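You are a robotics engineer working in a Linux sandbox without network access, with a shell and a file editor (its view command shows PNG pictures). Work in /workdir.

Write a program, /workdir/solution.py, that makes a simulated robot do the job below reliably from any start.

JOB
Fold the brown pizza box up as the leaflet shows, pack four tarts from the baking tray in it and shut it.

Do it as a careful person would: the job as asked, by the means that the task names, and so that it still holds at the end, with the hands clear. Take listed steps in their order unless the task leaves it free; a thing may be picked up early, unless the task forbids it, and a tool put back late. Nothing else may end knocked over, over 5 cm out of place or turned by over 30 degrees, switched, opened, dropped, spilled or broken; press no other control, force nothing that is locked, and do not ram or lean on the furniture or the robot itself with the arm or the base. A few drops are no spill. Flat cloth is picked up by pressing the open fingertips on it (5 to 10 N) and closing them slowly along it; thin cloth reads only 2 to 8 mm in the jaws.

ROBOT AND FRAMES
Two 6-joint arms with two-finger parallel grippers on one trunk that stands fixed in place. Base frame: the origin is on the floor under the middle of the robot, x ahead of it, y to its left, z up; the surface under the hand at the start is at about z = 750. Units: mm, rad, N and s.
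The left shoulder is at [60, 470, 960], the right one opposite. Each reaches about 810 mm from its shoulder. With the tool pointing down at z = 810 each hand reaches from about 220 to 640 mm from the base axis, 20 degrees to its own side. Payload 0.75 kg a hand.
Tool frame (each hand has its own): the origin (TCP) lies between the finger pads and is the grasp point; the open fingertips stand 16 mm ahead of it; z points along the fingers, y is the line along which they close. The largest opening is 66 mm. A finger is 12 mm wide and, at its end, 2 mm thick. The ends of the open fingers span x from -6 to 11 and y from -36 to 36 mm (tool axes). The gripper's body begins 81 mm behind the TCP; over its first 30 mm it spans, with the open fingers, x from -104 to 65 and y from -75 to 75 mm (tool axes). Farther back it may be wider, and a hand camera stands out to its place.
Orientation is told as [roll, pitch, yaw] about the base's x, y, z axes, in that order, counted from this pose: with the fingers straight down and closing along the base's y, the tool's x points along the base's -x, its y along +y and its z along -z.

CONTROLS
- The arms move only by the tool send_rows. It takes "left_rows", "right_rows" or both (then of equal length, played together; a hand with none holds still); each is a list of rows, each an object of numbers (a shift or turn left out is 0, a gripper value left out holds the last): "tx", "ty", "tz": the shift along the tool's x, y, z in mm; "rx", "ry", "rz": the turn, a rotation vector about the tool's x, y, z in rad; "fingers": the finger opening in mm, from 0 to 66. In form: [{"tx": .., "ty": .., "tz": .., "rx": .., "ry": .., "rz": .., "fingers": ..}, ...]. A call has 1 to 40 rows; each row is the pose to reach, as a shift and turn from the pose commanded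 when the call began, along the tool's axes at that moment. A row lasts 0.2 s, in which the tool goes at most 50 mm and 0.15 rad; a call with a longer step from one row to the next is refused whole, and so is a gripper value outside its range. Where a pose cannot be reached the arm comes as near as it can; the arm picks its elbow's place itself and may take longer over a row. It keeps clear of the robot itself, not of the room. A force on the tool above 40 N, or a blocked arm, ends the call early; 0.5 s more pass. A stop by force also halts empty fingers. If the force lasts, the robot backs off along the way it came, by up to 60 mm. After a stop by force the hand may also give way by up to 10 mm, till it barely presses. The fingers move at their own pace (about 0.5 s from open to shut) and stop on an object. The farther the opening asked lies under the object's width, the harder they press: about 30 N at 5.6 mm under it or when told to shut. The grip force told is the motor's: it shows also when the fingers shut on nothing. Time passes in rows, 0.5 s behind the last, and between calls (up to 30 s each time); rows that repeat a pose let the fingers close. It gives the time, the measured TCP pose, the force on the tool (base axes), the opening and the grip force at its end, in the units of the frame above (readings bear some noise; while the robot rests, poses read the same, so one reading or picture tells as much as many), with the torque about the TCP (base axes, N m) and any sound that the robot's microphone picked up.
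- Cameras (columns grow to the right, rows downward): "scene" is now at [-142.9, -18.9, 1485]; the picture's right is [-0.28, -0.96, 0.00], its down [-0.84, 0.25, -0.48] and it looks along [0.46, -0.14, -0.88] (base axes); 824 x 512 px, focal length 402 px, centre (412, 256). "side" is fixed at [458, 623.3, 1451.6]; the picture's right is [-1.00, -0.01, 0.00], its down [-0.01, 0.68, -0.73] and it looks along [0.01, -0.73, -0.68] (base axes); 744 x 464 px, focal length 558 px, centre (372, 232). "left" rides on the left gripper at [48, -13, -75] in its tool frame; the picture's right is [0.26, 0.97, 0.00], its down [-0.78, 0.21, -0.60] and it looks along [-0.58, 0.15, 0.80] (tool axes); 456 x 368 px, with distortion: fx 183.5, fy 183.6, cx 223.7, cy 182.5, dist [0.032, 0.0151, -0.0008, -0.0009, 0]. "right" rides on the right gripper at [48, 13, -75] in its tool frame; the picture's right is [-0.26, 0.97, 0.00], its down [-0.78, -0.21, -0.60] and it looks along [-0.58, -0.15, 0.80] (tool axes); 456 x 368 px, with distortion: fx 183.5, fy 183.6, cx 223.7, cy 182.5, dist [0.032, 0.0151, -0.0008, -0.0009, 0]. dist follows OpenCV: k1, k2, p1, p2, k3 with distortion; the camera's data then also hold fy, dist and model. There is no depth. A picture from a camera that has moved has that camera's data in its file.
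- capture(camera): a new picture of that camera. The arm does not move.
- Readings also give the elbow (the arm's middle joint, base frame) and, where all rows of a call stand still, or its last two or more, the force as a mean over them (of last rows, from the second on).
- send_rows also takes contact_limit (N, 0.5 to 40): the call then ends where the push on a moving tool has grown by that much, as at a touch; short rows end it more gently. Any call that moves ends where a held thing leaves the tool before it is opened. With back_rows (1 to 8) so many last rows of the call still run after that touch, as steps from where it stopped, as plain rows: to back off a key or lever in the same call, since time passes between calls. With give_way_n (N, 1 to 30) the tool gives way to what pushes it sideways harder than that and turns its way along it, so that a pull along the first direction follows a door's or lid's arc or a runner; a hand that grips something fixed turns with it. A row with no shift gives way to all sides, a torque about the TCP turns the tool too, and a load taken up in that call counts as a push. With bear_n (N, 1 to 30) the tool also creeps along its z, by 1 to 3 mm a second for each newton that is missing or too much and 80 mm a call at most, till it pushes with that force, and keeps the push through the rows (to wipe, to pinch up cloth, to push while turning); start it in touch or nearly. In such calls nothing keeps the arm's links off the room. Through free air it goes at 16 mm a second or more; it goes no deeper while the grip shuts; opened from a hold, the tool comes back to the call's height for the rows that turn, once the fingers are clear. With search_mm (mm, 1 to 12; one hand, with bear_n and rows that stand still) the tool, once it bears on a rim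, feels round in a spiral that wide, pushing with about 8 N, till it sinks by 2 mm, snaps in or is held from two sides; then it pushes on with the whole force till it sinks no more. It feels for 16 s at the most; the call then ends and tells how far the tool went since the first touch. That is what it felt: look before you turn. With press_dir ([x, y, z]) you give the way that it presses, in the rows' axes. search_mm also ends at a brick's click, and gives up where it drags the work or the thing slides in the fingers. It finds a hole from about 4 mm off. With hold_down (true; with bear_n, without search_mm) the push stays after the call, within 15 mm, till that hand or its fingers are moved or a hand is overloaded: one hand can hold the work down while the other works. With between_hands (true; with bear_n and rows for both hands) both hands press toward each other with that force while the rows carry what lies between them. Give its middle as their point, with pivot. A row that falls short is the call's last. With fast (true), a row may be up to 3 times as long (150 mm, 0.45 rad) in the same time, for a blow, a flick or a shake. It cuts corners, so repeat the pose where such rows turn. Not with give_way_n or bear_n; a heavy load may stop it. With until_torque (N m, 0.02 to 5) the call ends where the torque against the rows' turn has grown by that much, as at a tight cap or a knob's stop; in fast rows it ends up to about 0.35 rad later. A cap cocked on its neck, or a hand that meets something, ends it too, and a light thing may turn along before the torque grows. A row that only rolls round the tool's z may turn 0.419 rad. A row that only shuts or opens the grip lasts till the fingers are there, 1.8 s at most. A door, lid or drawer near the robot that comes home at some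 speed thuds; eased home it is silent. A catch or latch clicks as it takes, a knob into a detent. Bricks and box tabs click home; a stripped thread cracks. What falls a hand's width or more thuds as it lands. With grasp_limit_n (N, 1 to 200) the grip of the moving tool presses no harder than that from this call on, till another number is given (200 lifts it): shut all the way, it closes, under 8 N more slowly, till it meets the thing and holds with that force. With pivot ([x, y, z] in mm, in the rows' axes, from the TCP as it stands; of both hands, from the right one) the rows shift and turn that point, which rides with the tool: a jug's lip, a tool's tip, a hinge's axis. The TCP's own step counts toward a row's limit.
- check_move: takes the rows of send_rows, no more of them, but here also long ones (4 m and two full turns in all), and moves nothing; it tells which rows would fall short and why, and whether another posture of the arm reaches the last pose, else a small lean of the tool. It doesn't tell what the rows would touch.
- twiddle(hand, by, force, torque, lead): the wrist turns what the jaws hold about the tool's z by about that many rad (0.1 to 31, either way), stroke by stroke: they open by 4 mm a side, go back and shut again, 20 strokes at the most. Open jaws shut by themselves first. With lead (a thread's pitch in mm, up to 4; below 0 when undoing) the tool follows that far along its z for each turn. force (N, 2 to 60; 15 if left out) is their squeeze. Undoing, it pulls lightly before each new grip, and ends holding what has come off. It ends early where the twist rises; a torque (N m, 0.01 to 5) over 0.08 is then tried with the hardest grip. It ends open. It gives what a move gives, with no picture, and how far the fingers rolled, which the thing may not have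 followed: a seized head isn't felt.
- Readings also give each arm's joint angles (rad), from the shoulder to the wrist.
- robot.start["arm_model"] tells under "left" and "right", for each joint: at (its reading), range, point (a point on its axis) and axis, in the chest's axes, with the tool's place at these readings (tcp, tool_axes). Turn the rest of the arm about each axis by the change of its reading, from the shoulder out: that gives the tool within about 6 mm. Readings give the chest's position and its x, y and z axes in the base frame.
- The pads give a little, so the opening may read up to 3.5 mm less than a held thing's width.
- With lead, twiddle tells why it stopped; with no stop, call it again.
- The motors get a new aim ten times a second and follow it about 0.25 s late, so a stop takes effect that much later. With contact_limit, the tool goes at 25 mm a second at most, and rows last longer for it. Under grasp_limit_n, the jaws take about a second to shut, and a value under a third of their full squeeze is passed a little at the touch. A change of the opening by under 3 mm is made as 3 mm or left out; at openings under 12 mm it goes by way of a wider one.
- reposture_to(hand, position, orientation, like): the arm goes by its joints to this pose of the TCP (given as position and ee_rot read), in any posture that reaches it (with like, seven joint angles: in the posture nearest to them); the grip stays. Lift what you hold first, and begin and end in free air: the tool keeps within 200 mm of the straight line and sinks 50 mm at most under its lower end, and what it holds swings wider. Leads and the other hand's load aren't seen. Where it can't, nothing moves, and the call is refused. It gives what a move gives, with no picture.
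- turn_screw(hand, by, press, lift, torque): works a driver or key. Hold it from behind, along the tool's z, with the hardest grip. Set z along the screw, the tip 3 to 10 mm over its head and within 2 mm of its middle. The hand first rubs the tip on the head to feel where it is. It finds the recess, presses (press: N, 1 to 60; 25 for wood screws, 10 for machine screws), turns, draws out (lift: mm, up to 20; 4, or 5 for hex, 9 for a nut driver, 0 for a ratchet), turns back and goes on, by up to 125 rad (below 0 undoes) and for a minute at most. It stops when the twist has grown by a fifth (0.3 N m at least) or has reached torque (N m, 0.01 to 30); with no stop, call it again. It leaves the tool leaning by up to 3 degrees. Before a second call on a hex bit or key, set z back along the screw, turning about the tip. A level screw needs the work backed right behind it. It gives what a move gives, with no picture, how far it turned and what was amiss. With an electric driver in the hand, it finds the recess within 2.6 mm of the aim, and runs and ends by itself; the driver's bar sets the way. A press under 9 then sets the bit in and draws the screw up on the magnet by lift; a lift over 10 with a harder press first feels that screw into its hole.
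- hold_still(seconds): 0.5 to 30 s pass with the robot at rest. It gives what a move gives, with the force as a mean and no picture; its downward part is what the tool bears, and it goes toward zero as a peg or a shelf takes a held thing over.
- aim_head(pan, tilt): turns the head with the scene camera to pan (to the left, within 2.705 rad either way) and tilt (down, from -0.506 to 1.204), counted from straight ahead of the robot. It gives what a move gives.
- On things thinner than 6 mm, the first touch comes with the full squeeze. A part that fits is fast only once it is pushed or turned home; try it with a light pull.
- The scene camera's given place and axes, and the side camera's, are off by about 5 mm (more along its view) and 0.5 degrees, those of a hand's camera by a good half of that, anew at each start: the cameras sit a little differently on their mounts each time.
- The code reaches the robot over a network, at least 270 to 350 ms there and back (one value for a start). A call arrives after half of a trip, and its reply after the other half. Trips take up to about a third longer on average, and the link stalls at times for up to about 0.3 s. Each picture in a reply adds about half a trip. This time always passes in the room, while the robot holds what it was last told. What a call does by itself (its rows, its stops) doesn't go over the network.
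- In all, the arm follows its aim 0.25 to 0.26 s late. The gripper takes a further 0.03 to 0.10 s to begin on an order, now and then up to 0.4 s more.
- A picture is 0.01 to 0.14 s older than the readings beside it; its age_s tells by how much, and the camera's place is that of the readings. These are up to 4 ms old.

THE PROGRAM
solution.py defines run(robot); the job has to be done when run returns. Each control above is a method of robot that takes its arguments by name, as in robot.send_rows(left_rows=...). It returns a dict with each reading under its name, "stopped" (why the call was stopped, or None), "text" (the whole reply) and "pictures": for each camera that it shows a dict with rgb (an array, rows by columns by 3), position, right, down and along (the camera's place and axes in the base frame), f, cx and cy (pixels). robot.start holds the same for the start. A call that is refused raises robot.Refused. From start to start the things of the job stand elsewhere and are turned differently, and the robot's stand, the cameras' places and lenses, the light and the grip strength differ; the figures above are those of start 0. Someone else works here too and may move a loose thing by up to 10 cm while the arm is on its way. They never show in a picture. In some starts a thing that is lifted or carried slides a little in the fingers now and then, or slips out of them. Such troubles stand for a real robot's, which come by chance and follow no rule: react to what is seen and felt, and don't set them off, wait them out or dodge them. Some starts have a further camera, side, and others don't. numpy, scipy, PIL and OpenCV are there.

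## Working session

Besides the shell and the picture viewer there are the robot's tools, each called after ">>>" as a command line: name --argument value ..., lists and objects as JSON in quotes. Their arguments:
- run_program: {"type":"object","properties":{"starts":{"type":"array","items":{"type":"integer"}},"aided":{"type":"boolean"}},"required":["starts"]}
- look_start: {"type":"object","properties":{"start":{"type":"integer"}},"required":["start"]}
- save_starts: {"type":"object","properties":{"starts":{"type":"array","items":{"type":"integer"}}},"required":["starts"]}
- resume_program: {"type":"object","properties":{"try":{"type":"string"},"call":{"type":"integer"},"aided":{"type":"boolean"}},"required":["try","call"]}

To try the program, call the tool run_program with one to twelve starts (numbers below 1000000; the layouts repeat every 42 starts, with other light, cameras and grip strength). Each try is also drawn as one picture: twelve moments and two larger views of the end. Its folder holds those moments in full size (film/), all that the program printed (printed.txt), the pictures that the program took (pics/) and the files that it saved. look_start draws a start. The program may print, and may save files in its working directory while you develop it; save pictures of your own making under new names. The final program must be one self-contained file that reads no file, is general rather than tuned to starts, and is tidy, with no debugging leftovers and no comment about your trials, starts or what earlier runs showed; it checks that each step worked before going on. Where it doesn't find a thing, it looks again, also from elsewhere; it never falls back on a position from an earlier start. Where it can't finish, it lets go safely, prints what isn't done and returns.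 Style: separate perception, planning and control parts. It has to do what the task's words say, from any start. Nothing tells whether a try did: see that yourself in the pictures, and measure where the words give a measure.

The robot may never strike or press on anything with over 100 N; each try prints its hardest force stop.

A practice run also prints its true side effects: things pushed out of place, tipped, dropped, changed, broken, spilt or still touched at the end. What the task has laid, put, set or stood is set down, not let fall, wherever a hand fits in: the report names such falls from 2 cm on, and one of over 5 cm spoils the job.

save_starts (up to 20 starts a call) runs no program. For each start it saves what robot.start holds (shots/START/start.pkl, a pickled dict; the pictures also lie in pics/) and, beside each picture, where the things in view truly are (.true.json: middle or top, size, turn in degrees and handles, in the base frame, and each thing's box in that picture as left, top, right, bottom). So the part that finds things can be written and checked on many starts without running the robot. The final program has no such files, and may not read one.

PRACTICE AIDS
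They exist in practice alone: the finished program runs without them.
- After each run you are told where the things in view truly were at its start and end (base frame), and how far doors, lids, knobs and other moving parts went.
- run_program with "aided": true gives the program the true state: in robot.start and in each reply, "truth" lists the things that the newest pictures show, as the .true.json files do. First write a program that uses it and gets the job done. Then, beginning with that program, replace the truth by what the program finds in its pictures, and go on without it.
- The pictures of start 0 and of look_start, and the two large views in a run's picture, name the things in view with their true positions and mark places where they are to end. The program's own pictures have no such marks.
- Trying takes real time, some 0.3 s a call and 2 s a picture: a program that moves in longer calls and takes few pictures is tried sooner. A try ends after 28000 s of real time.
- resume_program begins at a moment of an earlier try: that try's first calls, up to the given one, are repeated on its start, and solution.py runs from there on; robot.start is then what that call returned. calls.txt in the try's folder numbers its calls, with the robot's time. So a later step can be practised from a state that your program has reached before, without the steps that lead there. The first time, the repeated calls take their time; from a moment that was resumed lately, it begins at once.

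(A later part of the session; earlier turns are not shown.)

```bash
cd /workdir && cat src/e_arm.py && sed -n 1,330p src/f_job.py
```

```text
# ==========================================================================
# Control: one arm
# ==========================================================================

class Failure(Exception):
    """A step that could not be done."""


class Arm:
    """Moves the fingertips to true poses, with the joints' lag and give allowed for."""
    STIFFNESS = np.array([80.0, 270, 230, 55, 80, 10])
    ROW_SHIFT, ROW_TURN = 42.0, 7.5

    def __init__(self, robot, name):
        self.robot, self.name, self.reply = robot, name, robot.start
        self.chain = Chain(robot.start['arm_model'][name], np.array(robot.start['chest position']))
        stated = inv(self.read_pose()) @ View(robot.start['pictures'][name]).frame
        self.stated_mount = stated
        self.calibration = Calibration(self.chain, stated)
        self.way = np.zeros(6)
        self.aim = self.joints()
        self.trim = np.zeros(6)
        self.sent, self.in_step, self.other = None, False, None
        self.box, self.clicked, self.laden = None, False, False

    def reading(self, key):
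        return self.reply[f'{self.name}_{key}']

    def read_pose(self):
        rotation = Rotation.from_euler('xyz', self.reading('ee_rot')).as_matrix()
        return pose(rotation @ DOWN[:3, :3], self.reading('position'))

    def joints(self):
        return self.chain.solve(self.read_pose(), np.array(self.reading('joint angles'))[Chain.USED])[0]

    def tip(self, joints=None):
        return self.calibration.tool(self.joints() if joints is None else joints) @ TIP

    def camera(self):
        return self.calibration.tool(self.joints()) @ self.calibration.mount

    def bearing(self, point):
        return math.degrees(math.atan2(*(point - self.chain.shoulder)[1::-1]))

    def distance(self, point):
        return np.linalg.norm((point - self.chain.shoulder)[:2])

    def picture(self):
        view = View(self.robot.capture(camera=self.name)['pictures'][self.name])
        if self.calibration.mount is self.stated_mount and self.reading('width') > OPEN - 1:
            mount = find_mount(view, self.stated_mount)
            self.calibration.mount = self.stated_mount if mount is None else mount
        view.mask_fingers(self.calibration.mount, self.reading('width'))
        return view

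    def solve(self, tip, near):
        return self.calibration.joints(tip @ inv(TIP), near)

    def posture(self, tip):
        """The elbow-up joints for a tip frame, with the wrist's roll nearest to its middle; None if out of reach."""
        bearing = math.radians(self.bearing(tip[:3, 3]))
        roll = (bearing - math.radians(heading(tip @ DOWN)) + math.pi) % (2 * math.pi) - math.pi
        side = np.sign(self.chain.axes[0, 2])
        joints, miss = self.solve(tip, np.array([side * bearing, 0.5, 1.5, 0, 1.2, side * roll]))
        low, high = self.chain.limits.T
        return joints if miss < 0.5 and joints[2] > 0.4 and (joints > low + 0.05).all() and (
            joints < high - 0.05).all() else None

    def room(self, tips):
        """The least distance, in rad, from a joint's end or from the straight wrist along these tip frames."""
        joints, least = self.posture(tips[0]), np.inf
        if joints is None:
            return -np.inf
        for tip in tips:
            joints, miss = self.solve(tip, joints)
            low, high = self.chain.limits.T
            least = min(least, *(joints - low), *(high - joints), joints[2] - 0.3, joints[4] - 0.15, 1 - miss)
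        return least

    def lag(self, joints, give):
        """How far the command must lead the joints for their weight and for their friction, which grows with the load."""
        tool = self.chain.frame(joints)
        lever = self.distance(tool[:3, 3] - 150 * tool[:3, 2])
        sag = np.array([0, 0.041 * lever, 5.5, 0.5, 1, 0])
        friction = np.array([3, 3.5, 2.5, 4.5, 4, 5]) + np.array([0, 0.48, 0.5, 0, 0, 0]) * np.abs(sag - 1000 * give)
        return (self.way * friction - sag) / 1000

    def tip_jacobian(self, joints, lever=0.0):
        tool, jacobian = self.chain.forward(joints)
        return jacobian[:3] + np.cross(jacobian[3:].T, tool[:3, :3] @ (TIP[:3, 3] + (0, lever, 0))).T

    def give(self, joints, force, lever=0.0):
        """How far the joints give when the fingertips push with this force."""
        return self.tip_jacobian(joints, lever).T @ force / 1000 / self.STIFFNESS

    def command(self, joints, step):
        """The pose to send so that the joints come to these angles and the tips press as asked."""
        self.way = np.clip(self.way + (joints - self.aim) / 0.002, -1, 1)
        self.aim = joints
        give = self.give(joints, step.push, step.lever)
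        return self.chain.frame(joints + self.trim + self.lag(joints, give) + give)

    def settle(self):
        """In free air, gives the arm an absolute command, from which rows can be counted."""
        self.command_absolutely(self.command(self.joints(), Step(None)))

    def command_absolutely(self, target):
        angles = Rotation.from_matrix((target @ DOWN)[:3, :3]).as_euler('xyz')
        self.reply = self.robot.reposture_to(hand=self.name, position=target[:3, 3].tolist(),
                                             orientation=angles.tolist())
        self.sent, self.in_step = target, True

    def true_up(self):
        """In free air, adds to the next commands what the joints fell short by."""
        short = np.clip(self.aim - self.joints(), -0.015, 0.015)
        self.way = np.clip(self.way + short / 0.002 * (self.way * short > 0), -1, 1)
        self.trim = self.trim + short

    def hold_to(self, step, slack=2.0):
        """Repeats a step, each time with what the joints fell short by, till the tips are there."""
        for _ in range(4):
            if np.linalg.norm((self.tip() - self.box @ step.tip)[:3, 3]) < slack:
                break
            self.true_up()
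            self.work([step] * 2)

    def correct_push(self, force, slack):
        """In contact, adds to the next commands what the push lacks of this force; False if that is within slack."""
        lacking = force + np.array(self.reading('force'))
        if np.linalg.norm(lacking) < slack:
            return False
        self.trim = self.trim + self.give(self.aim, 0.8 * lacking)
        return True

    def load(self):
        """The upward force on the fingertips, and where it acts along the tool's y."""
        axes, force = self.tip()[:3, :3], np.array(self.reading('force'))
        torque = np.array(self.reading('ft_torque')) * 1000 - np.cross(axes @ TIP[:3, 3], force)
        return force[2], -torque @ axes[:, 0] / max(force[2], 3)

    def follow(self, steps, **options):
        """Runs the steps; where the grip merely lost what it pinched, it goes on with the rest."""
        rows = []
        for step in steps:
            joints, miss = self.solve(step.tip, self.aim)
            if miss > 2:
                raise Failure(f'a pose is out of the {self.name} arm\'s reach')
            target = self.command(joints, step)
            rows += [(target, step.fingers)]
        while rows:
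            rows = self.send(rows, options)

    def work(self, steps, **options):
        """Runs steps that are given in the frame of the box, as this arm's camera last saw it."""
        self.follow([step._replace(tip=self.box @ step.tip, push=self.box[:3, :3] @ step.push) for step in steps],
                    **options)

    def send(self, rows, options):
        """Sends the first rows in one call and returns those that are still to do."""
        spread, last = [], self.sent
        for target, fingers in rows:
            change = untwist(inv(last) @ target)
            count = math.ceil(max(np.linalg.norm(change[:3]) / 48, np.linalg.norm(change[3:]) / 8.4, 1e-6))
            spread += [(blend(last, target, (i + 1) / count), fingers) for i in range(count)]
            last = target
        now = spread[:40]
        message = []
        for target, fingers in now:
            change = untwist(inv(self.sent) @ target)
            row = dict(zip(('tx', 'ty', 'tz', 'rx', 'ry', 'rz'), [*change[:3], *np.radians(change[3:])]))
            message.append({**row, **({} if fingers is None else {'fingers': np.clip(fingers, 0, OPEN)})})
        message = [{key: float(value) for key, value in row.items()} for row in message]
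        if 'bear_n' in options:
            way = unit(self.tip_jacobian(self.aim) @ self.give(self.aim, downward(1.0)))
            options = {**options, 'press_dir': (way @ self.sent[:3, :3]).tolist(), 'bear_n': -options['bear_n'] * way[2]}
            self.in_step = False
        self.reply = self.robot.send_rows(**{self.name + '_rows': message}, **options)
        self.clicked = self.clicked or 'click' in self.reply['text']
        reason = self.reply['stopped'] or ('out of reach' in self.reply['text'] and 'short of its goal')
        if not reason:
            self.sent = now[-1][0]
            return spread[40:]
        print('   STOP', self.robot.n, reason[:70], self.reading('force'))  #D
        self.sent, self.in_step = self.read_pose(), False
        if self.other.in_step:
            self.other.command_absolutely(self.other.sent)
        if self.laden or 'left the tool' not in reason:
            self.aim = self.joints()
            raise Failure(f'the {self.name} arm was {reason}')
        done = int(reason.split('row')[1].split()[0])
        if 'bear_n' not in options:
            self.command_absolutely(now[done - 1][0])
        return spread[min(done, len(spread) - 1):]

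    def route(self, tip, fingers=None):
        """Steps along the straight line to a tip frame, turning the way that the wrist allows."""
        goal = self.posture(tip)
        if goal is None:
            raise Failure(f'a pose is out of the {self.name} arm\'s reach')
        begin, start = self.aim, self.tip(self.aim)
        turns = [self.tip(begin + share * (goal - begin)) for share in np.linspace(0, 1, 9)]
        angle = sum(np.linalg.norm(untwist(inv(a) @ b)[3:]) for a, b in zip(turns, turns[1:]))
        count = math.ceil(max(np.linalg.norm(tip[:3, 3] - start[:3, 3]) / self.ROW_SHIFT, angle / self.ROW_TURN, 1))
        steps = []
        for share in np.arange(1, count + 1) / count:
            frame = self.tip(begin + share * (goal - begin))
            frame[:3, 3] = start[:3, 3] + share * (tip[:3, 3] - start[:3, 3])
            steps.append(Step(frame, fingers))
        return steps + steps[-1:]

    def travel(self, tip, fingers=None):
        self.trim = np.zeros(6)
        if self.sent is None or not self.in_step:
            self.settle()
        self.follow(self.route(tip, fingers))

    def grip(self, widths, **options):
        rows = [(self.sent, width) for width in widths]
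        while rows:
            rows = self.send(rows, options)

    def wait(self, seconds):
        self.reply = self.robot.hold_still(seconds=seconds)


# ==========================================================================
# Control: keeping track of the things on the table
# ==========================================================================

class Bench:
    """What is known of the table, the box and the tarts, and the moves and looks that keep it up to date."""
    HEAD_POSES = ((0.0, 0.92), (-0.35, 1.05), (0.35, 1.05))

    def __init__(self, robot):
        self.robot = robot
        self.right, self.left = Arm(robot, 'right'), Arm(robot, 'left')
        self.right.other, self.left.other = self.left, self.right
        self.box, self.shape, self.guesses = shift(420, -240, TABLE), Shape(), [{}]
        self.edge, self.station, self.tarts, self.tray_places, self.packed = None, None, [], [], []

    @property
    def folds(self):
        return self.shape.folds

    def angle(self, *names):
        return sum(self.folds.get(name, 0.0) for name in names)

    def level_box(self):
        return shift(*self.box[:3, 3]) @ turn(z=heading(self.box))

    def lid_stands(self):
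        return any(folds.get('back', 0) > 15 for folds in [self.folds] + self.guesses)

    def expect(self, guesses):
        """Notes the folds that the coming action may leave; the next look finds out which it did."""
        self.guesses = list(guesses)

    def move(self, arm, tip, fingers=OPEN):
        """Travels to a tip frame of the base frame, over the lid's top where the lid is in the way."""
        def raised(frame):
            frame = shift(z=max(TABLE + OVER_LID - frame[2, 3], 0)) @ frame
            upright = shift(*frame[:3, 3]) @ turn(z=heading(frame @ DOWN)) @ DOWN
            choices = (blend(frame, upright, share) for share in (0, 0.3, 0.6, 1))
            return next((choice for choice in choices if arm.room([choice]) > 0.1), upright)

        ends = [arm.tip(arm.aim), tip]
        if self.lid_stands() and min(apply(inv(self.box), end[:3, 3])[1] for end in ends) < -40:
            for frame in map(raised, ends):
                if min(np.abs(untwist(inv(end) @ frame)).max() for end in ends) > 3:
                    arm.travel(frame, fingers)
        arm.travel(tip, fingers)

    def park(self, arm):
        tip = arm.tip(arm.aim)
        lifted = shift(z=TABLE + 130 - tip[2, 3]) @ tip
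        if tip[2, 3] < TABLE + 120 and arm.room([lifted]) > 0:
            arm.travel(lifted)
        if np.abs(untwist(inv(tip) @ PARKS[arm.name])).max() > 10:
            self.move(arm, PARKS[arm.name])

    def let_go(self, arm):
        """Eases off, opens the fingers a little and backs off along them."""
        tip, width = arm.tip(), min(arm.reading('width') + 22, OPEN)
        arm.laden, arm.trim = False, np.zeros(6)
        if arm.sent is not None and tip[2, 3] < TABLE + OVER_LID - 20:
            away = [step for step in behind(tip, (10, 30, 60)) if arm.solve(step.tip, arm.aim)[1] < 1]
            arm.follow([Step(tip)] * 2 + [Step(tip, width)] * 3 + away)

    def scene_views(self):
        for pan, tilt in self.HEAD_POSES:
            self.robot.aim_head(pan=pan, tilt=tilt)
            yield View(self.robot.capture(camera='scene')['pictures']['scene'])

    def scan(self):
        """Finds the box, the table's edge and the loose tarts from the head."""
        for view in self.scene_views():
            found = [search_box(view, view.frame, self.level_box(), {**self.folds, **guess}, 200, 49)
                     for guess in (self.guesses[0], self.guesses[-1])[:len(self.guesses)]]
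            box, score = max(found, key=lambda each: each[1])
            self.tell('scan %.2f' % score, box)  #D
            if score > 0.35:
                self.box, self.edge = box, self.edge or table_edge(view)
                self.note_tarts(view)
                if self.tarts or self.packed:
                    return
        raise Failure('the box or the tarts were not found')

    def note_tarts(self, view):
        self.tarts = [tart for tart in find_tarts(view, view.frame) if beside_box(self.box, tart)][:4]

    def find_loose_tarts(self):
        for view in self.scene_views():
            self.note_tarts(view)
            if len(self.tarts) + len(self.packed) >= 4:
                return
            self.park(self.right)
        if not self.tarts:
            raise Failure('no more tarts were found')

    def match(self, arm, view, box, spread):
        """The best fit of the box to a hand's picture, starting from this frame; None if it is poor."""
        calibration = arm.calibration
        if spread:
            calibration.expect_box(box, spread, spread / 3)
        seen_at, doubt = calibration.predict(arm.joints())
        fits = [fit_box(view, seen_at, inv(calibration.mount), doubt, self.shape.guessing(guess))
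                for guess in self.guesses]
        fit = max(filter(None, fits), key=lambda f: (f.matched - 4 * f.missed) / (f.matched + f.missed + 20), default=None)
        return fit if fit and fit.matched >= max(25, 1.3 * fit.missed) and fit.surprise < 60 else None

    def look(self, arm, spread=8.0):
        """Measures the box from where the hand is.  It may have slid by spread since the last look."""
        view = arm.picture()
        fit = self.match(arm, view, self.box, spread)
        if fit is None:
            found, _ = search_box(view, arm.camera(), self.level_box(), {**self.folds, **self.guesses[-1]}, 126, 35)
            fit = self.match(arm, view, found, 12)
            self.tell('searched', found)  #D
        if fit is None:
            raise Failure('the box is not where it was expected')
        arm.calibration.update(arm.joints(), fit)
        self.box = arm.box = arm.camera() @ fit.seen_at
        self.shape, self.guesses = fit.shape, [{}]
        return fit  #D

    def hover(self, arm, place, spread=8.0, fingers=OPEN):
        """Goes to a tip frame of the box frame and looks, again if the box has moved."""
        for _ in range(3):
            self.move(arm, self.box @ place, fingers)
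            self.look(arm, spread)
            off = untwist(inv(self.box @ place) @ arm.tip())
            if np.linalg.norm(off[:3]) < 40 and np.linalg.norm(off[3:]) < 12:
                return

    def overview(self, spread=15.0):
        place = HIGH_VIEW if self.lid_stands() else LOW_VIEW
        places = (shift(0, -back) @ place for back in range(0, 200, 40))
        self.hover(self.right, next((p for p in places if self.right.room([self.box @ p]) > 0), place), spread)

    def survey(self, arm):
        """Views of the box at rest from several sides, which calibrate the arm."""
        spread = 20
        for place in SURVEYS[arm.name]:
            if arm.posture(self.box @ place) is not None:
                self.move(arm, self.box @ place)
                self.look(arm, spread)
                spread = 0

    def clear_hands(self):
        for arm in (self.left, self.right):
            self.let_go(arm)
        for arm in (self.left, self.right):
            self.park(arm)

    def flip_for(self, tips):
        """Which way round the right hand has more room along the tip frames that tips(flipped) gives."""
        return max((False, True), key=lambda flip: min(self.right.room([self.box @ tip for tip in tips(flip)]), 0.5))


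# ==========================================================================
# Control: moving the box
# ==========================================================================

def drag(bench, goal):
    """Slides the flat blank with both fingertips pressed on its floor."""
    arm = bench.right
    bench.hover(arm, shift(z=HOVER) @ DRAG_GRIP)
    start = bench.level_box()
    way = (goal - start)[:2, 3] * 1.1
    shares = [0, *np.linspace(0, 1, int(np.linalg.norm(way) / 12) + 2), 1, 1]
    arm.follow(above(start @ DRAG_GRIP, (40, 15, 5))
               + [Step(shift(*way * share) @ start @ DRAG_GRIP, OPEN, downward(9)) for share in shares]
               + above(shift(*way) @ start @ DRAG_GRIP, (5, 30, 70, 110, 110)))
    bench.box = shift(*way * 0.85) @ start
    bench.overview()


def carry(bench, goal):
    """Slides and turns the box by its raised near side."""
    arm = bench.right
    bench.hover(arm, shift(z=HOVER) @ CARRY_GRIP)
    start = bench.level_box()
    arm.follow(above(start @ CARRY_GRIP, (40, 15, 0, 0), 50.0) + [Step(start @ CARRY_GRIP, 0.0)], grasp_limit_n=200)
    way, angle = (goal - start)[:2, 3], heading(inv(start) @ goal)
    shares = np.linspace(0, 1, int(max(np.linalg.norm(way) / 15, abs(angle) / 4)) + 2)
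    bench.box = shift(*way) @ start @ turn(z=angle)
    bench.expect([{'near side': bench.angle('near side')}])
    end = bench.box @ CARRY_GRIP
    arm.follow([Step(shift(*way * share) @ start @ turn(z=angle * share) @ CARRY_GRIP) for share in shares]
               + [Step(end), Step(end, 30.0), Step(end, 30.0)] + above(end, (5, 30)) + above(end, (70, 70), OPEN))
    bench.overview()


def bring(bench, goal, slack):
    """Brings the box to within slack of a frame on the table."""
    for _ in range(4):
        walled = bench.angle('near side') > 65
        if np.linalg.norm((goal - bench.box)[:2, 3]) < slack and (
                not walled or abs(heading(inv(bench.box) @ goal)) < slack / 3):
            return
        (carry if walled else drag)(bench, goal)
    raise Failure('the box does not slide to its place')


# ==========================================================================
# Control: folding the walls
# ==========================================================================

BEAR, NIP = 16.0, 11.0


def bear(arm, plan, roll):
    """Settles the press straight down and, on a flat flap, rolls till both fingertips bear; returns the roll."""
    rising, level = False, plan.angle >= 10
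    push = (arm.box @ plan.crease)[:3, :3] @ (0, -1.5, -BEAR)
    for _ in range(12):
        force, lever = arm.load()
        inward = -plan.sign * lever / (OPEN / 2)
        if force > 6 and not level:
            level = inward > -0.3 and (rising or inward < 0.6)
            rising = inward <= -0.3
            roll = max(roll + (0 if level else 0.6 if rising else -1.2), -6)
        if not arm.correct_push(push, 3.5) and level:
            break
        arm.work([plan.step(roll, OPEN)])
    return roll


def pinch(bench, plan, goal):
    """One stroke that folds a flap farther."""
    arm, roll = bench.right, -3.0 if plan.angle < 10 else -0.5
    arm.work(plan.near(roll))
    arm.true_up()
    arm.work(plan.land(roll), grasp_limit_n=NIP)
    roll = bear(arm, plan, roll)
    if plan.angle < 40:
        arm.grip([OPEN - 4, plan.nip()])
        bench.tips(plan, 'nip %.1f' % roll)  #D
        plan.anchor(inv(arm.box) @ arm.tip(), arm.reading('width'))
    arm.work(plan.fold(roll, goal), bear_n=BEAR - 2)
    bench.tips(plan, 'swept %.0f' % plan.reached); bench.peek()  #D
    if plan.reached >= goal:
        arm.wait(6)
    arm.work(plan.release())


def crease(bench, name, station):
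    """Folds a flap that lies on the table till it rests at its least angle or more."""
    flap, corner = FLAPS[name], 6.0 * (name == 'front wall')

    def plan():
        angle = max(bench.angle(*flap.hinges), 0) + corner
        flipped = bench.flip_for(lambda flip: Pinch(flap.crease, flap.length, flip, angle).rolls())
        return Pinch(flap.crease, flap.length, flipped, angle)

    for _ in range(9):
        if bench.angle(*flap.hinges) >= flap.least:
            return
        bring(bench, station(), 25 if name == 'near side' else 50)
        bench.hover(bench.right, plan().above(HOVER + 3 * corner))
        stroke, count = plan(), len(flap.hinges)
        eased = {hinge: bench.angle(hinge) - 4 for hinge in ('top', 'inner') if corner}
        bench.expect([eased | dict.fromkeys(flap.hinges, bench.angle(*flap.hinges) / count)])
        pinch(bench, stroke, flap.goal)
        rests = np.linspace(bench.angle(*flap.hinges) / count, rest_after(stroke.reached / count) + 4, 4)
        bench.expect(eased | dict.fromkeys(flap.hinges, rest) for rest in rests)
        bench.overview()
    raise Failure(f'the {name} does not stay up')


def twist_ear(bench, name, goal=150.0):
    """Takes an ear by its faces, twists it past its place, and lets go where it comes to rest."""
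    def grip(angle):
        return ear_grip(name, {**bench.folds, name: angle})

    arm, start, rest = bench.right, bench.angle(name), rest_after(goal)
    bench.move(arm, arm.box @ shift(z=45) @ grip(start), 44.0)
    bench.expect({name: angle} for angle in np.linspace(start, rest + 5, 4))
    arm.work(above(grip(start), (20, 5, 0, 0)) + [Step(grip(start), 0.0)], grasp_limit_n=20)
    arm.work([Step(grip(angle)) for angle in np.linspace(start, goal, 20)[1:]])
    bench.tell('twisted'); bench.peek()  #D
    arm.wait(4)
    arm.work([Step(grip(angle)) for angle in np.linspace(goal, rest, 8)[1:]] + [Step(grip(rest), 24.0)] * 2
             + above(grip(rest), (10,)) + above(grip(rest), (30, 55), OPEN))
    bench.overview()


def pin_down(arm):
    """Pins the box's floor to the table with shut fingertips."""
    arm.travel(arm.box @ shift(z=80) @ PIN, 0.0)
    arm.work(above(PIN, (40, 18, 9, 7)))
    arm.true_up()
    arm.work(above(PIN, (4, 1)) + pressing(PIN, (5, 10, PRESS)))
    for _ in range(4):
        if not arm.correct_push(downward(BEAR), 4):
            break
        arm.work(pressing(PIN, [PRESS]))


def turn_over(bench):
    """While the right hand pins the box, the left raises the front wall and hooks the inner wall down."""
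    left, right = bench.left, bench.right
    bench.hover(left, RollOver(bench.folds).approach()[0].tip, 0)
    bench.hover(right, shift(0, -45, 100) @ turn(z=90) @ DOWN)
    pin_down(right)
    bench.look(left)
    plan = RollOver(bench.folds)
    bench.expect([{}, {'front': 60, 'top': 30, 'inner': 75}, {'front': 88, 'top': 50, 'inner': 104}])
    left.work(plan.approach())
    left.true_up()
    left.work(plan.raise_wall())
    left.hold_to(plan.raise_wall()[-1])
    bench.tell('raised', arm=left); bench.peek('front top inner ffe nfe')  #D
    left.work(plan.turn_over())
    left.follow([Step(left.tip(), 21.0)] * 3)
    bench.tell('hooked', arm=left)  #D
    right.work(above(PIN, (2, 10, 40, 80)))
    bench.peek('front top inner ffe nfe')  #D


def lock_wall(bench):
    """The right hand squeezes the inner wall against the front wall; the left presses its tabs into the slots."""
    left, right = bench.left, bench.right
    right.travel(right.box @ astride(54, 95, 7).tip, 54.0)
    right.work([astride(54, height, 7) for height in (70, 50, 35, 28, 28)])
    right.true_up()
    right.work([astride(width, 28, gap) for width, gap in ((54, 7), (46, 4), (38, 2), (30, 1), (22, 0), (16, 0))]
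               + [Step(astride(10, 28).tip, 0.0)] * 2, grasp_limit_n=12)
    left.follow(RollOver.release(left.tip(left.aim)))
    right.work(pressing(astride(10, 28).tip, (4, 8, 8, 8)), grasp_limit_n=7)
    bench.tell('pinched'); bench.peek('front top inner ffe nfe')  #D
    if right.reading('width') > 14:
        raise Failure('the inner wall does not lie against the front wall')
```

```bash
cd /workdir && sed -n 330,686p src/f_job.py; cat dev/harness.py dev/build.py dev/x4.py
```

```text
        raise Failure('the inner wall does not lie against the front wall')
    unlocked = bench.guesses
    bench.shape, bench.guesses = bench.shape.guessing(WALLS_LOCKED | {'top': 60, 'inner': 120}, 2), [{}]
    bench.look(left)
    bench.expect(unlocked[1:] + [WALLS_LOCKED])
    left.travel(left.box @ shift(z=35) @ RIDGE, 0.0)
    left.work(above(RIDGE, (20, 12, 10, 10)))
    left.true_up()
    left.work(above(RIDGE, (5, 2)))
    right.work(pressing(astride(10, 28).tip, (11, 14, 14)))
    left.clicked = False
    for force in range(6, 35, 4):
        if not left.clicked:
            left.work(pressing(RIDGE, [force] * 3))
            bench.tell('ridge %d' % force, arm=left)  #D
    left.work(pressing(RIDGE, (10, 0)) + above(RIDGE, (10, 30, 60, 90)))
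    tip = right.tip()
    right.follow([Step(tip)] * 2 + [Step(tip, 30.0)] * 2 + above(tip, (20, 50, 80), 40.0))
    if not left.clicked:
        raise Failure('the inner wall\'s tabs did not click home')
    bench.shape, bench.guesses = bench.shape.guessing(WALLS_LOCKED, 1), [{}]


# ==========================================================================
# Control: folding the lid
# ==========================================================================

def tip_back(bench):
    """Creases the back wall by tipping the box onto it."""
    arm = bench.right
    bench.hover(arm, shift(z=60) @ FRONT_GRIP)
    arm.work(above(FRONT_GRIP, (40, 15, 0, 0), 40.0) + [Step(FRONT_GRIP, 0.0)] * 2, grasp_limit_n=18)
    bench.expect({'back': angle, 'lid': -4} for angle in (0, 25, 35, 45))
    arm.work(tipping(np.linspace(0, 96, 19)))
    bench.tell('tipped'); bench.peek('back lid', 'scene')  #D
    arm.wait(4)
    arm.work(tipping(np.linspace(96, 0, 19)) + tipping([0]) + [Step(FRONT_GRIP, 40.0)] * 2
             + above(FRONT_GRIP, (25, 60), OPEN))
    bench.overview()


def hold_box(bench):
    """The left hand takes the box by its near side."""
    arm, shape = bench.left, bench.shape
    bench.hover(arm, shift(0, 40, 70) @ SIDE_GRIP @ shift(z=-40), 12)
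    bench.hover(arm, SIDE_GRIP @ shift(z=-60), 0)
    arm.work(behind(SIDE_GRIP, (45, 30, 30), 36.0))
    arm.true_up()
    arm.work(behind(SIDE_GRIP, (15, 5, 0, 0)) + [Step(SIDE_GRIP, 0.0)] * 2, grasp_limit_n=200)
    bench.tell('held', arm=arm)  #D
    bench.shape = shape
    bench.overview(6)


def stand_lid(bench):
    """Takes the lid by its end and bends it up till it stands."""
    def grips(flip, way, radius=-18):
        return [tab_grip(TWISTS['flap'][0], flip, folds, radius) for folds in way]

    arm = bench.right
    flipped = bench.flip_for(lambda flip: grips(flip, between(bench.folds, LID_BENT, 12)))
    bench.hover(arm, grips(flipped, [bench.folds], 85)[0], 3)
    up = grips(flipped, between(bench.folds, LID_BENT, 16))
    down = grips(flipped, between(bench.folds | LID_BENT, LID_STANDING, 8))
    bench.expect([{}, {'back': 40, 'lid': 20}, LID_STANDING])
    arm.work(behind(up[0], (78, 48, 18, 0, 0), OPEN) + [Step(up[0], 0.0)] * 2, grasp_limit_n=15)
    arm.work([Step(tip) for tip in up])
    bench.tell('bent'); bench.peek('back lid')  #D
    arm.wait(4)
    arm.work([Step(tip) for tip in down]
             + [Step(down[-1], OPEN)] * 2 + behind(down[-1], (28, 58, 88)))
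    bench.overview(6)


def twist_tab(bench, name):
    """Takes a wing or the flap by its faces, twists it past its place, and lets go where it comes to rest."""
    def room(choice):
        out, _ = twisting(*choice, bench.folds)
        return min(arm.room([bench.box @ tip for tip in [out[0] @ shift(z=-45)] + out[::3] + out[-1:]]), 0.1)

    arm = bench.right
    how, flipped = max(((how, flip) for how in TWISTS[name] for flip in (False, True)), key=room)
    bench.hover(arm, tab_grip(how, flipped, bench.folds) @ shift(z=-45), 3)
    out, back = twisting(how, flipped, bench.folds)
    bench.expect({name: angle} for angle in (bench.angle(name), 50, rest_after(how.goal)))
    arm.work(behind(out[0], (38, 30, 30), OPEN))
    arm.true_up()
    arm.work(behind(out[0], (15, 0, 0)) + [Step(out[0], 0.0)] * 2, grasp_limit_n=22)
    arm.work([Step(tip) for tip in out + out[-1:]])
    bench.tell('twisted'); bench.peek('back lid flap fw nw')  #D
    arm.wait(4)
    arm.work([Step(tip) for tip in back] + behind(back[-1], (0, 0), 30.0) + behind(back[-1], (12, 25))
             + behind(back[-1], (45,), OPEN))
    bench.overview(6)


# ==========================================================================
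# Control: the tarts
# ==========================================================================

TART_GRIP_FORCE, UPRIGHT_REACH, RIGHT_REACH = 4.0, 565.0, 612.0


def pick(bench, arm, tart, lean):
    """Finds a tart near where it was seen and takes it up."""
    def grip():
        return tart_grip(tart, arm.bearing(tart), lean)

    for height in (85, 50, 50):
        bench.move(arm, grip() @ shift(z=-height))
        view = arm.picture()
        seen = [each for each in find_tarts(view, arm.camera()) if beside_box(bench.box, each)]
        near = min(seen, key=lambda each: np.linalg.norm(each - tart), default=None)
        if near is None or np.linalg.norm(near - tart) > 45:
            raise Failure('a tart is not where it was seen')
        last, tart = tart, fit_tart(view, arm.camera(), near)
        bench.tell_tart(arm, near, tart)  #D
        if tart is None:
            raise Failure('a tart\'s rim is unclear')
        if height < 85 and np.linalg.norm(tart - last) < 12:
            break
    arm.follow(behind(grip(), (35, 24, 24)))
    arm.true_up()
    arm.follow(behind(grip(), (12, 3, 0, 0)))
    arm.grip([0.0] * 3, grasp_limit_n=TART_GRIP_FORCE)
    bench.tell('gripped', arm=arm)  #D
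    if not 1.4 * TART_RADIUS < arm.reading('width') < 2.3 * TART_RADIUS:
        raise Failure('the fingers missed a tart')
    arm.laden = True
    arm.follow(above(grip(), (5, 15, TABLE + TART_CARRIED - tart[2])))


def put(arm, way):
    """Carries the tart through these tip frames, sets it down at the last and leaves it."""
    steps = [step for a, b in zip([arm.tip(arm.aim)] + way, way[:-1]) for step in straight(a, b)]
    arm.follow(steps + straight(way[-2], shift(z=8) @ way[-1], pace=10) + above(way[-1], (8, 8)))
    if arm.reading('width') < 1.4 * TART_RADIUS:
        raise Failure('a tart slipped from the fingers')
    arm.true_up()
    arm.follow(above(way[-1], (4, 1, 0, 0)))
    arm.laden, width = False, min(arm.reading('width') + 12, OPEN)
    arm.follow(behind(way[-1], (0, 0, 0), width) + behind(way[-1], (8, 20, 45, 80)))


def hand_over(bench, tart):
    """The left hand brings a tart to where the right one reaches it."""
    left, right = bench.left, bench.right

    def reaches(arm, middle, lean):
        grip = tart_grip(middle, arm.bearing(middle), lean)
        return arm.room([grip, grip @ shift(z=-85), shift(z=35) @ grip]) > 0.1

    places = [place for place in handover_places(bench.box, bench.edge, bench.tray_places, bench.tarts)
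              if right.distance(place) < RIGHT_REACH - 15]
    choices = ((lean, place) for lean in (25, 35, 12) if reaches(left, tart, lean)
               for place in places[:12] if reaches(left, place, lean))
    lean, place = next(choices, (None, None))
    if place is None:
        raise Failure('a tart is out of reach')
    pick(bench, left, tart, lean)
    end = tart_grip(place, left.bearing(place), lean)
    put(left, [shift(z=TABLE + TART_CARRIED - place[2]) @ end, end])
    bench.park(left)
    return place


def pack(bench, tart):
    """The right hand sets a tart in the box and checks that it is there."""
    arm = bench.right
    x, y = free_place(bench.packed)
    yaw = 45 if x < 0 or y > 0 else 135
    pick(bench, arm, tart, max(arm.distance(tart) - UPRIGHT_REACH, 0) / 3.5)
    way = [tart_grip(middle, yaw) for middle in ((x, 150, TART_CARRIED), (x, 135, TART_OVER_WALL),
                                                 (x, min(y, 45), TART_OVER_WALL), (x, y, TART_IN_BOX))]
    put(arm, [arm.box @ tip for tip in way])
    count_packed(bench)


def count_packed(bench):
    """Looks into the box, which also refreshes its place."""
    arm = bench.right
    bench.hover(arm, PACKING_VIEW)
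    view = arm.picture()
    tarts = [tart for tart in find_tarts(view, arm.camera()) if in_box(arm.box, tart)]
    bench.packed = [apply(inv(arm.box), tart) for tart in tarts]
    bench.tell_packed()  #D


# ==========================================================================
# Control: shutting
# ==========================================================================

def shut_lid(bench):
    """The right hand levers the lid down while the left one stops the box and then guides the flap in."""
    left, right = bench.left, bench.right
    shape = bench.shape
    bench.hover(left, horn(150, 90).tip, 10, 0.0)
    left.work([horn(125, 60), horn(110, 38), horn(104, 32), horn(104, 32)])
    left.true_up()
    left.work([horn(y, 32) for y in (99, 95, 93, 93)])
    bench.shape = shape
    bench.overview(6)
    flipped = bench.flip_for(lambda flip: [step.tip for step in lowering(flip, bench.folds)])
    steps = lowering(flipped, bench.folds)
    bench.move(right, right.box @ shift(0, -55, 60) @ steps[0].tip)
    right.work([Step(shift(0, -5 - 0.8 * rise, rise) @ steps[0].tip) for rise in (40, 20, 0, 0)])
    right.true_up()
    sprung = [{'back': 46, 'lid': 40}, {'back': 60, 'lid': 55}, {'back': 80, 'lid': 70}]
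    bench.expect(sprung)
    right.work(steps)
    bench.tell('lowered'); bench.peek('back lid flap fw nw', 'left')  #D
    left.work([horn(102, 32), horn(120, 38), horn(145, 60), horn(150, 90), horn(150, 90)])
    bench.expect([HALF_SHUT])
    bench.look(left, 5)
    bench.expect(sprung + [SHUT])
    height = apply(panel_frames(bench.folds)['flap'], (0, -350, 0))[2] - 6
    left.work([horn(y, height) for y in (135, 120, 112, 112)])
    left.true_up()
    left.work(guiding(height))
    bench.tell('guided', arm=left); bench.peek('back lid flap fw nw', 'left')  #D
    right.work(lid_press(flipped, 76, 4) + lid_press(flipped, 80, 6) + lid_press(flipped, 82, 9) * 2)
    bench.tell('tucked'); bench.peek('back lid flap fw nw', 'left')  #D
    left.work([horn(y, z) for y, z in ((78, 57), (84, 59), (95, 62), (120, 75), (150, 90))])
    right.work(lid_press(flipped, 86, 5) + lid_press(flipped, 90, 6) + lid_press(flipped, 90, 9) * 2)
    bench.tell('home')  #D
    end = on_lid(flipped, 90, 90, 18, 0)
    right.work([Step(shift(0, y, z) @ end) for y, z in ((0, 3), (-3, 10), (-12, 30), (-30, 70), (-40, 120))])
    right.wait(5)
    bench.look(left, 5)


# ==========================================================================
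# The job
# ==========================================================================

def repeat(action, done, trouble, times=3):
    for _ in range(times):
        if done():
            return
        action()
    if not done():
        raise Failure(trouble)


def find_things(bench):
    for arm in (bench.left, bench.right):
        bench.park(arm)
    bench.scan()
    bench.survey(bench.right)


def fold_sides(bench):
    crease(bench, 'near side', lambda: first_station(bench.box, bench.edge))
    bring(bench, folding_station(bench.edge, bench.tarts), 25)
    crease(bench, 'far side', lambda: folding_station(bench.edge, bench.tarts))


def fold_ears(bench):
    def twist(name):
        bring(bench, folding_station(bench.edge, bench.tarts), 50)
        twist_ear(bench, name)

    for ear in EARS:
        repeat(lambda: twist(ear), lambda: bench.angle(ear) > 72, f'the {ear} does not stay in')


def crease_front(bench):
    for name in ('inner wall', 'front wall'):
        crease(bench, name, lambda: folding_station(bench.edge, bench.tarts))


def roll_front(bench):
    bench.find_loose_tarts()
    bench.station = shared_station(bench.edge, bench.tarts)
    bring(bench, bench.station, 15)
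    bench.survey(bench.left)
    turn_over(bench)
    lock_wall(bench)
    bench.park(bench.left)
    bench.overview()


def raise_back(bench):
    def tip():
        bring(bench, bench.station, 25)
        tip_back(bench)

    repeat(tip, lambda: bench.angle('back') > 22, 'the back wall does not stay up')


def fold_lid(bench):
    bring(bench, bench.station, 25)
    hold_box(bench)
    repeat(lambda: stand_lid(bench), lambda: bench.angle('back', 'lid') > 68, 'the lid does not stand')
    for name, least in LEAST_REST.items():
        repeat(lambda: twist_tab(bench, name), lambda: bench.angle(name) > least, f'the {name} does not stay in', 4)
    bench.let_go(bench.left)
    bench.park(bench.left)


def pack_tarts(bench):
    right = bench.right
    count_packed(bench)
    for _ in range(8):
        if len(bench.packed) >= 4:
            return
        bench.find_loose_tarts()
        bench.tray_places = bench.tray_places or bench.tarts
        tart = min(bench.tarts, key=right.distance)
        if right.distance(tart) > RIGHT_REACH:
            tart = hand_over(bench, tart)
        pack(bench, tart)
    raise Failure('the tarts do not stay in the box')


def shut_box(bench):
    def shut():
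        bring(bench, bench.station, 25)
        shut_lid(bench)

    repeat(shut, lambda: bench.angle('back', 'lid') > 174, 'the lid does not stay shut')
    for arm in (bench.left, bench.right):
        bench.park(arm)


STAGES = [('finding the box', find_things), ('folding the sides', fold_sides), ('folding the ears', fold_ears),
          ('creasing the front wall', crease_front), ('rolling the front wall over', roll_front),
          ('raising the back wall', raise_back), ('folding the lid', fold_lid),
          ('packing the tarts', pack_tarts), ('shutting the box', shut_box)]
TRIES = 4


def carry_out(bench, stage):
    """Does one stage; after a trouble it lets go, looks afresh and goes on.  Returns the last trouble, if any."""
    trouble = None
    for _ in range(TRIES):
        try:
            if trouble:
                bench.clear_hands()
                bench.scan()
                bench.overview(20)
            return stage(bench)
        except (Failure, bench.robot.Refused) as error:
            trouble = error
            bench.tell_trouble(error)  #D
    return trouble


def run(robot):
    bench = Bench(robot)
    for number, (_, stage) in enumerate(STAGES):
        trouble = carry_out(bench, stage)
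        if trouble:
            carry_out(bench, Bench.clear_hands)
            print(f'Stopped because {trouble}. Not done: ' + ', '.join(name for name, _ in STAGES[number:]) + '.')
            return
    print('The box is folded, packed with four tarts and shut.')
import pickle, base64, time, builtins, traceback
_out = open('out.txt', 'w') if not globals().get('DRY') else None
def print(*a):
    builtins.print(*a, file=_out, flush=True)
NAMES = {'right side': 'near side', 'left side': 'far side', 'right front ear': 'near front ear', 'left front ear': 'far front ear',
         'right back ear': 'near back ear', 'left back ear': 'far back ear', 'front wall': 'front', 'wall top': 'top', 'inner wall': 'inner',
         'back wall': 'back', 'lid': 'lid', 'lid flap': 'flap', 'right lid wing': 'near wing', 'left lid wing': 'far wing'}
def f1(v): return '[' + ' '.join('%.1f' % x for x in np.ravel(v)) + ']'
def f0(v): return '[' + ' '.join('%.0f' % x for x in np.ravel(v)) + ']'
def short(n): return ''.join(w[0] for w in n.split()) if ' ' in n else n
SC, LOOKS, SEEN = [], [], set()
class Spy:
    def __init__(s, robot, n):
        s.robot, s.n, s.start, s.truth, s.Refused, s.last = robot, n, robot.start, robot.start.get('truth', []), robot.Refused, robot.start; s.time = robot.start.get('time', 0)
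    def __getattr__(s, name):
        f = getattr(s.robot, name)
        def call(**k):
            r = f(**k); s.n += 1
            if r.get('truth') and r.get('pictures'): s.truth = r['truth']
            s.last = r; s.time = r.get('time', s.time)
            for line in r['text'].split('\n'):
                if ('heard' in line or 'short' in line) and name != 'capture': print('   TEXT', s.n, line[:200])
            return r
        return call
    def true_folds(s):
        return {NAMES.get(t['name'][16:], t['name']): t['now'] for t in s.truth if 'now' in t}
    def true_box(s):
        b = [t for t in s.truth if t['name'] == 'brown pizza box']
        return shift(b[0]['centre'][0], b[0]['centre'][1], 750) @ turn(z=b[0]['yaw'] - 180) if b else None
    def true_tarts(s): return [np.array(t['centre']) for t in s.truth if t['name'] == 'tart']
def xyh(b): return f0([*b[:2, 3], heading(b)]) if b is not None else ''
class Dev(Bench):
    def look(s, arm, spread=8.0):
        before = dict(box=s.box, shape=dict(s.shape.__dict__), cal=pickle.dumps(arm.calibration.__dict__ | {'chain': None}), guesses=s.guesses, spread=spread, joints=arm.joints(), arm=arm.name, width=arm.reading('width'))
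        folds = dict(s.folds)
        try:
            fit = Bench.look(s, arm, spread)
        finally:
            LOOKS.append(dict(before, n=s.robot.n, pic=s.robot.last['pictures'].get(arm.name), truth=s.robot.true_folds(), tbox=s.robot.true_box(), after=(s.box, dict(s.folds)), mount=arm.calibration.mount))
        tf = s.robot.true_folds()
        names = [n for n in PANELS if abs(s.folds.get(n, 0) - tf.get(n, s.folds.get(n, 0))) > 7 or abs(s.folds.get(n, 0) - folds.get(n, 0)) > 3]
        print(s.robot.n, 'look%s %d/%d s%.0f' % (arm.name[0].upper(), fit.matched, fit.missed, fit.surprise), xyh(s.box), 'z%.0f' % (s.box[2, 3] - 750), 'T' + xyh(s.robot.true_box()),
              ' '.join('%s=%.0f(%s)' % (short(n), s.folds.get(n, 0), '%.0f' % tf[n] if n in tf else '?') for n in names))
        return fit
    def peek(s, tag='', cam='right'):
        if not PEEK: return
        s.robot.capture(camera=cam)
        print(s.robot.n, 'peek', xyh(s.robot.true_box()), ' '.join('%s=%.0f' % (short(n), v) for n, v in sorted(s.robot.true_folds().items()) if abs(v - s.folds.get(n, 0)) > 7 or short(n) in tag.split()))
    def tell(s, tag, box=None, arm=None):
        if box is not None: return print(s.robot.n, tag, xyh(box), 'T' + xyh(s.robot.true_box()))
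        arm = arm or s.right; frame = s.box if arm.box is None else arm.box
        T = inv(frame) @ arm.tip(); A = inv(frame) @ arm.tip(arm.aim)
        print(s.robot.n, tag, 'tip', f0(T[:3, 3]), 'err', f0((T - A)[:3, 3]), 'F', f0(frame[:3, :3].T @ arm.reading('force')), 'w%.0f g%.0f' % (arm.reading('width'), arm.reading('grasp_force')))
    def tips(s, p, tag):
        R = s.right; C = R.box @ p.crease; T = inv(C) @ R.tip(); w = R.reading('width')
        a, b = apply(T, [(0, -p.sign * w / 2, 0), (0, p.sign * w / 2, 0)])
        print(s.robot.n, tag, 'in', f0(a[1:]), '/%.0f' % p.inset, 'out', f0(b[1:]), 'w%.0f g%.0f' % (w, R.reading('grasp_force')), 'F', f0(C[:3, :3].T @ R.reading('force')))
    def tell_tart(s, arm, near, tart):
        T = s.robot.true_tarts()
        print(s.robot.n, 'tart', arm.name, f0(near[:2]), None if tart is None else f1(tart[:2]), 'T' + f0(min(T, key=lambda t: np.linalg.norm(t - near))) if T else '', SC[-6:]); SC.clear()
    def tell_packed(s):
        b = s.robot.true_box()
        print(s.robot.n, 'packed', *[f0(t[:2]) for t in s.packed], SC[-6:], 'T', *[f0(apply(inv(b), t)) for t in s.robot.true_tarts() if b is not None]); SC.clear()
    def tell_trouble(s, e):
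        print(s.robot.n, 'TROUBLE', str(e)[:150], ' < '.join('%s:%d' % (f.name, f.lineno) for f in traceback.extract_tb(e.__traceback__)[::-1] if f.name not in ('carry_out', 'repeat', '<lambda>', 'send', 'follow', 'work')))
        s.peek('', 'scene'); s.troubles = getattr(s, 'troubles', 0) + 1
        if s.troubles >= MAX_TROUBLES: raise KeyboardInterrupt
    def save(s, name):
        arms = {a.name: {k: v for k, v in a.__dict__.items() if k not in ('robot', 'chain', 'calibration', 'reply', 'other')} | {'reply': {k: v for k, v in a.reply.items() if k not in ('pictures', 'truth', 'arm_model', 'text')}, 'chain': a.chain.__dict__,
                'calibration': {k: v for k, v in a.calibration.__dict__.items() if k != 'chain'}} for a in (s.right, s.left)}
        pickle.dump(dict(n=s.robot.n, time=s.robot.time, eyes={k: p['position'] for k, p in s.robot.last.get('pictures', {}).items()}, arms=arms, job={k: v for k, v in s.__dict__.items() if k not in ('robot', 'right', 'left', 'shape', 'troubles')}, shape=s.shape.__dict__), open(f'state_{name}.pkl', 'wb'))
PEEK, MAX_TROUBLES, LAST = True, 4, 99
def exp(bench):
    for number in range(getattr(bench, 'stage', 0), min(len(STAGES), LAST + 1)):
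        bench.stage = number; bench.save(number); name, stage = STAGES[number]
        print('== stage', number, name, 'call', bench.robot.n, 't%.0f' % bench.robot.time)
        if carry_out(bench, stage):
            builtins.print('FAILED', name); print('FAILED', name); return
    bench.stage = number + 1; bench.save(number + 1); print('== DONE call', bench.robot.n, 't%.0f' % bench.robot.time); bench.peek('back lid flap', 'scene')
def run(robot):
    if STATES:
        sts = [pickle.loads(base64.b64decode(b)) for b in STATES]
        st = min(sts, key=lambda st: match_state(st, robot.start))
        spy = Spy(robot, st['n']); job = Dev.__new__(Dev); job.__dict__.update(st['job']); job.robot = spy; job.shape = Shape(**st['shape'])
        for name, d in st['arms'].items():
            a = Arm.__new__(Arm); a.__dict__.update(d); a.robot = spy
            a.chain = Chain.__new__(Chain); a.chain.__dict__.update(d['chain'])
            a.calibration = Calibration.__new__(Calibration); a.calibration.__dict__.update(d['calibration'], chain=a.chain)
            setattr(job, name, a)
        job.right.other, job.left.other = job.left, job.right
    else:
        job = Dev(Spy(robot, 0))
    t = time.time()
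    try:
        exp(job)
    except KeyboardInterrupt:
        print('GAVE UP')
    except Failure as e:
        print('FAILURE', e, ' < '.join('%s:%d' % (f.name, f.lineno) for f in traceback.extract_tb(e.__traceback__)[::-1]))
    except Exception as e:
        print(traceback.format_exc()); builtins.print('CRASH', e)
    finally:
        job.save('end'); pickle.dump(dict(looks=LOOKS), open('log.pkl', 'wb')); print('real %.0f s' % (time.time() - t))
def match_state(st, start):
    if 'time' in start: return abs(st['time'] - start['time'])
    return min(np.linalg.norm(np.subtract(p['position'], st['eyes'].get(k, (9999, 0, 0)))) for k, p in start['pictures'].items())
"""build.py: the final program.  build.py dev [extra.py] [RUN_startN:stage ...] [NAME=VALUE ...]: with the harness."""
import sys, glob, base64, pickle, py_compile, time, re
text = ''.join(open(p).read() for p in sorted(glob.glob('/workdir/src/*.py')))
if len(sys.argv) > 1:
    states, extra = [], ''
    for a in sys.argv[2:]:
        if a.endswith('.py'): extra += open(a).read()
        elif '=' in a: extra += a + '\n'
        else:
            run, name = a.split(':'); d = glob.glob(f'/workdir/runs/{run}')[0]; blob = open(f'{d}/state_{name}.pkl', 'rb').read()
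            states.append(base64.b64encode(blob)); print('resume', d.split('/')[-1], 'call', pickle.loads(blob)['n'])
    text += f'\nSTATES = {states!r}\n' + open('/workdir/dev/harness.py').read() + extra
else:
    text = ''.join(l for l in text.splitlines(True) if not l.rstrip().endswith('#D'))
open('/workdir/solution.py', 'w').write(text)
py_compile.compile('/workdir/solution.py', doraise=True); print(time.strftime('%H:%M'))
def exp(bench):
    global BEAR
    find_things(bench)
    arm = bench.right
    bring(bench, shift(420, -330, TABLE), 25)
    yaw0 = round([t for t in bench.robot.start['truth'] if t['name'] == 'brown pizza box'][0]['yaw'])
    for name, hinge, lim, BEAR in (('far side', 'far side', 11, 16), ('far side', 'far side', 15, 20), ('near side', 'near side', 15, 20), ('near side', 'near side', 20, 25), ('inner wall', 'inner', 13, 18)):
        flap = FLAPS[name]
        if abs(bench.robot.true_folds().get(hinge, 0)) > 2: continue
        flipped = bench.flip_for(lambda flip: Pinch(flap.crease, flap.length, flip, 0).rolls())
        plan = Pinch(flap.crease, flap.length, flipped, 0)
        bench.hover(arm, plan.above(70))
        roll = -3.0
        arm.work(plan.near(roll)); arm.true_up(); arm.work(plan.land(roll), grasp_limit_n=lim)
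        roll = bear(arm, plan, roll)
        arm.grip([OPEN - 4, plan.nip() - 4])
        w, g = arm.reading('width'), arm.reading('grasp_force')
        C = arm.box @ plan.crease
        plan.anchor(inv(arm.box) @ arm.tip(), w)
        print(name, 'lim', lim, 'bear', BEAR, 'roll %.1f w%.0f g%.0f' % (roll, w, g))
        for r in (2, 5, 7, 9, 11, 13, 15, 18, 21, 25):
            width = math.sqrt(48 ** 2 - (plan.inset * sin(r)) ** 2) + plan.inset * cos(r)
            arm.work([plan.step(r, width)._replace(fingers=None)])
            bench.robot.capture(camera='right'); tf = bench.robot.true_folds(); angle = sum(tf.get(h, 0) for h in flap.hinges)
            F = C[:3, :3].T @ arm.reading('force'); ww = arm.reading('width')
            T = inv(arm.box @ plan.crease) @ arm.tip(); rr = math.degrees(math.asin(plan.sign * T[2, 1]))
            print('   r %d (%.1f) angle %.1f w%.1f g%.0f F%s edge force %.1f' % (r, rr, angle, ww, arm.reading('grasp_force'), f0(F), (-plan.sign * arm.load()[1] - ww / 2) * F[2] / ww))
            if angle < r - 4: break
        arm.work([plan.step(r, OPEN, 3), plan.step(r, OPEN, 0, 5), plan.step(r / 2, OPEN, 0, 30), plan.step(0, OPEN, 0, 70)])
        bench.robot.capture(camera='right'); tf = bench.robot.true_folds(); print('   rest', [tf.get(h) for h in flap.hinges])
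        bench.expect({h: a for h in flap.hinges} for a in (0, 10)); bench.overview()
```

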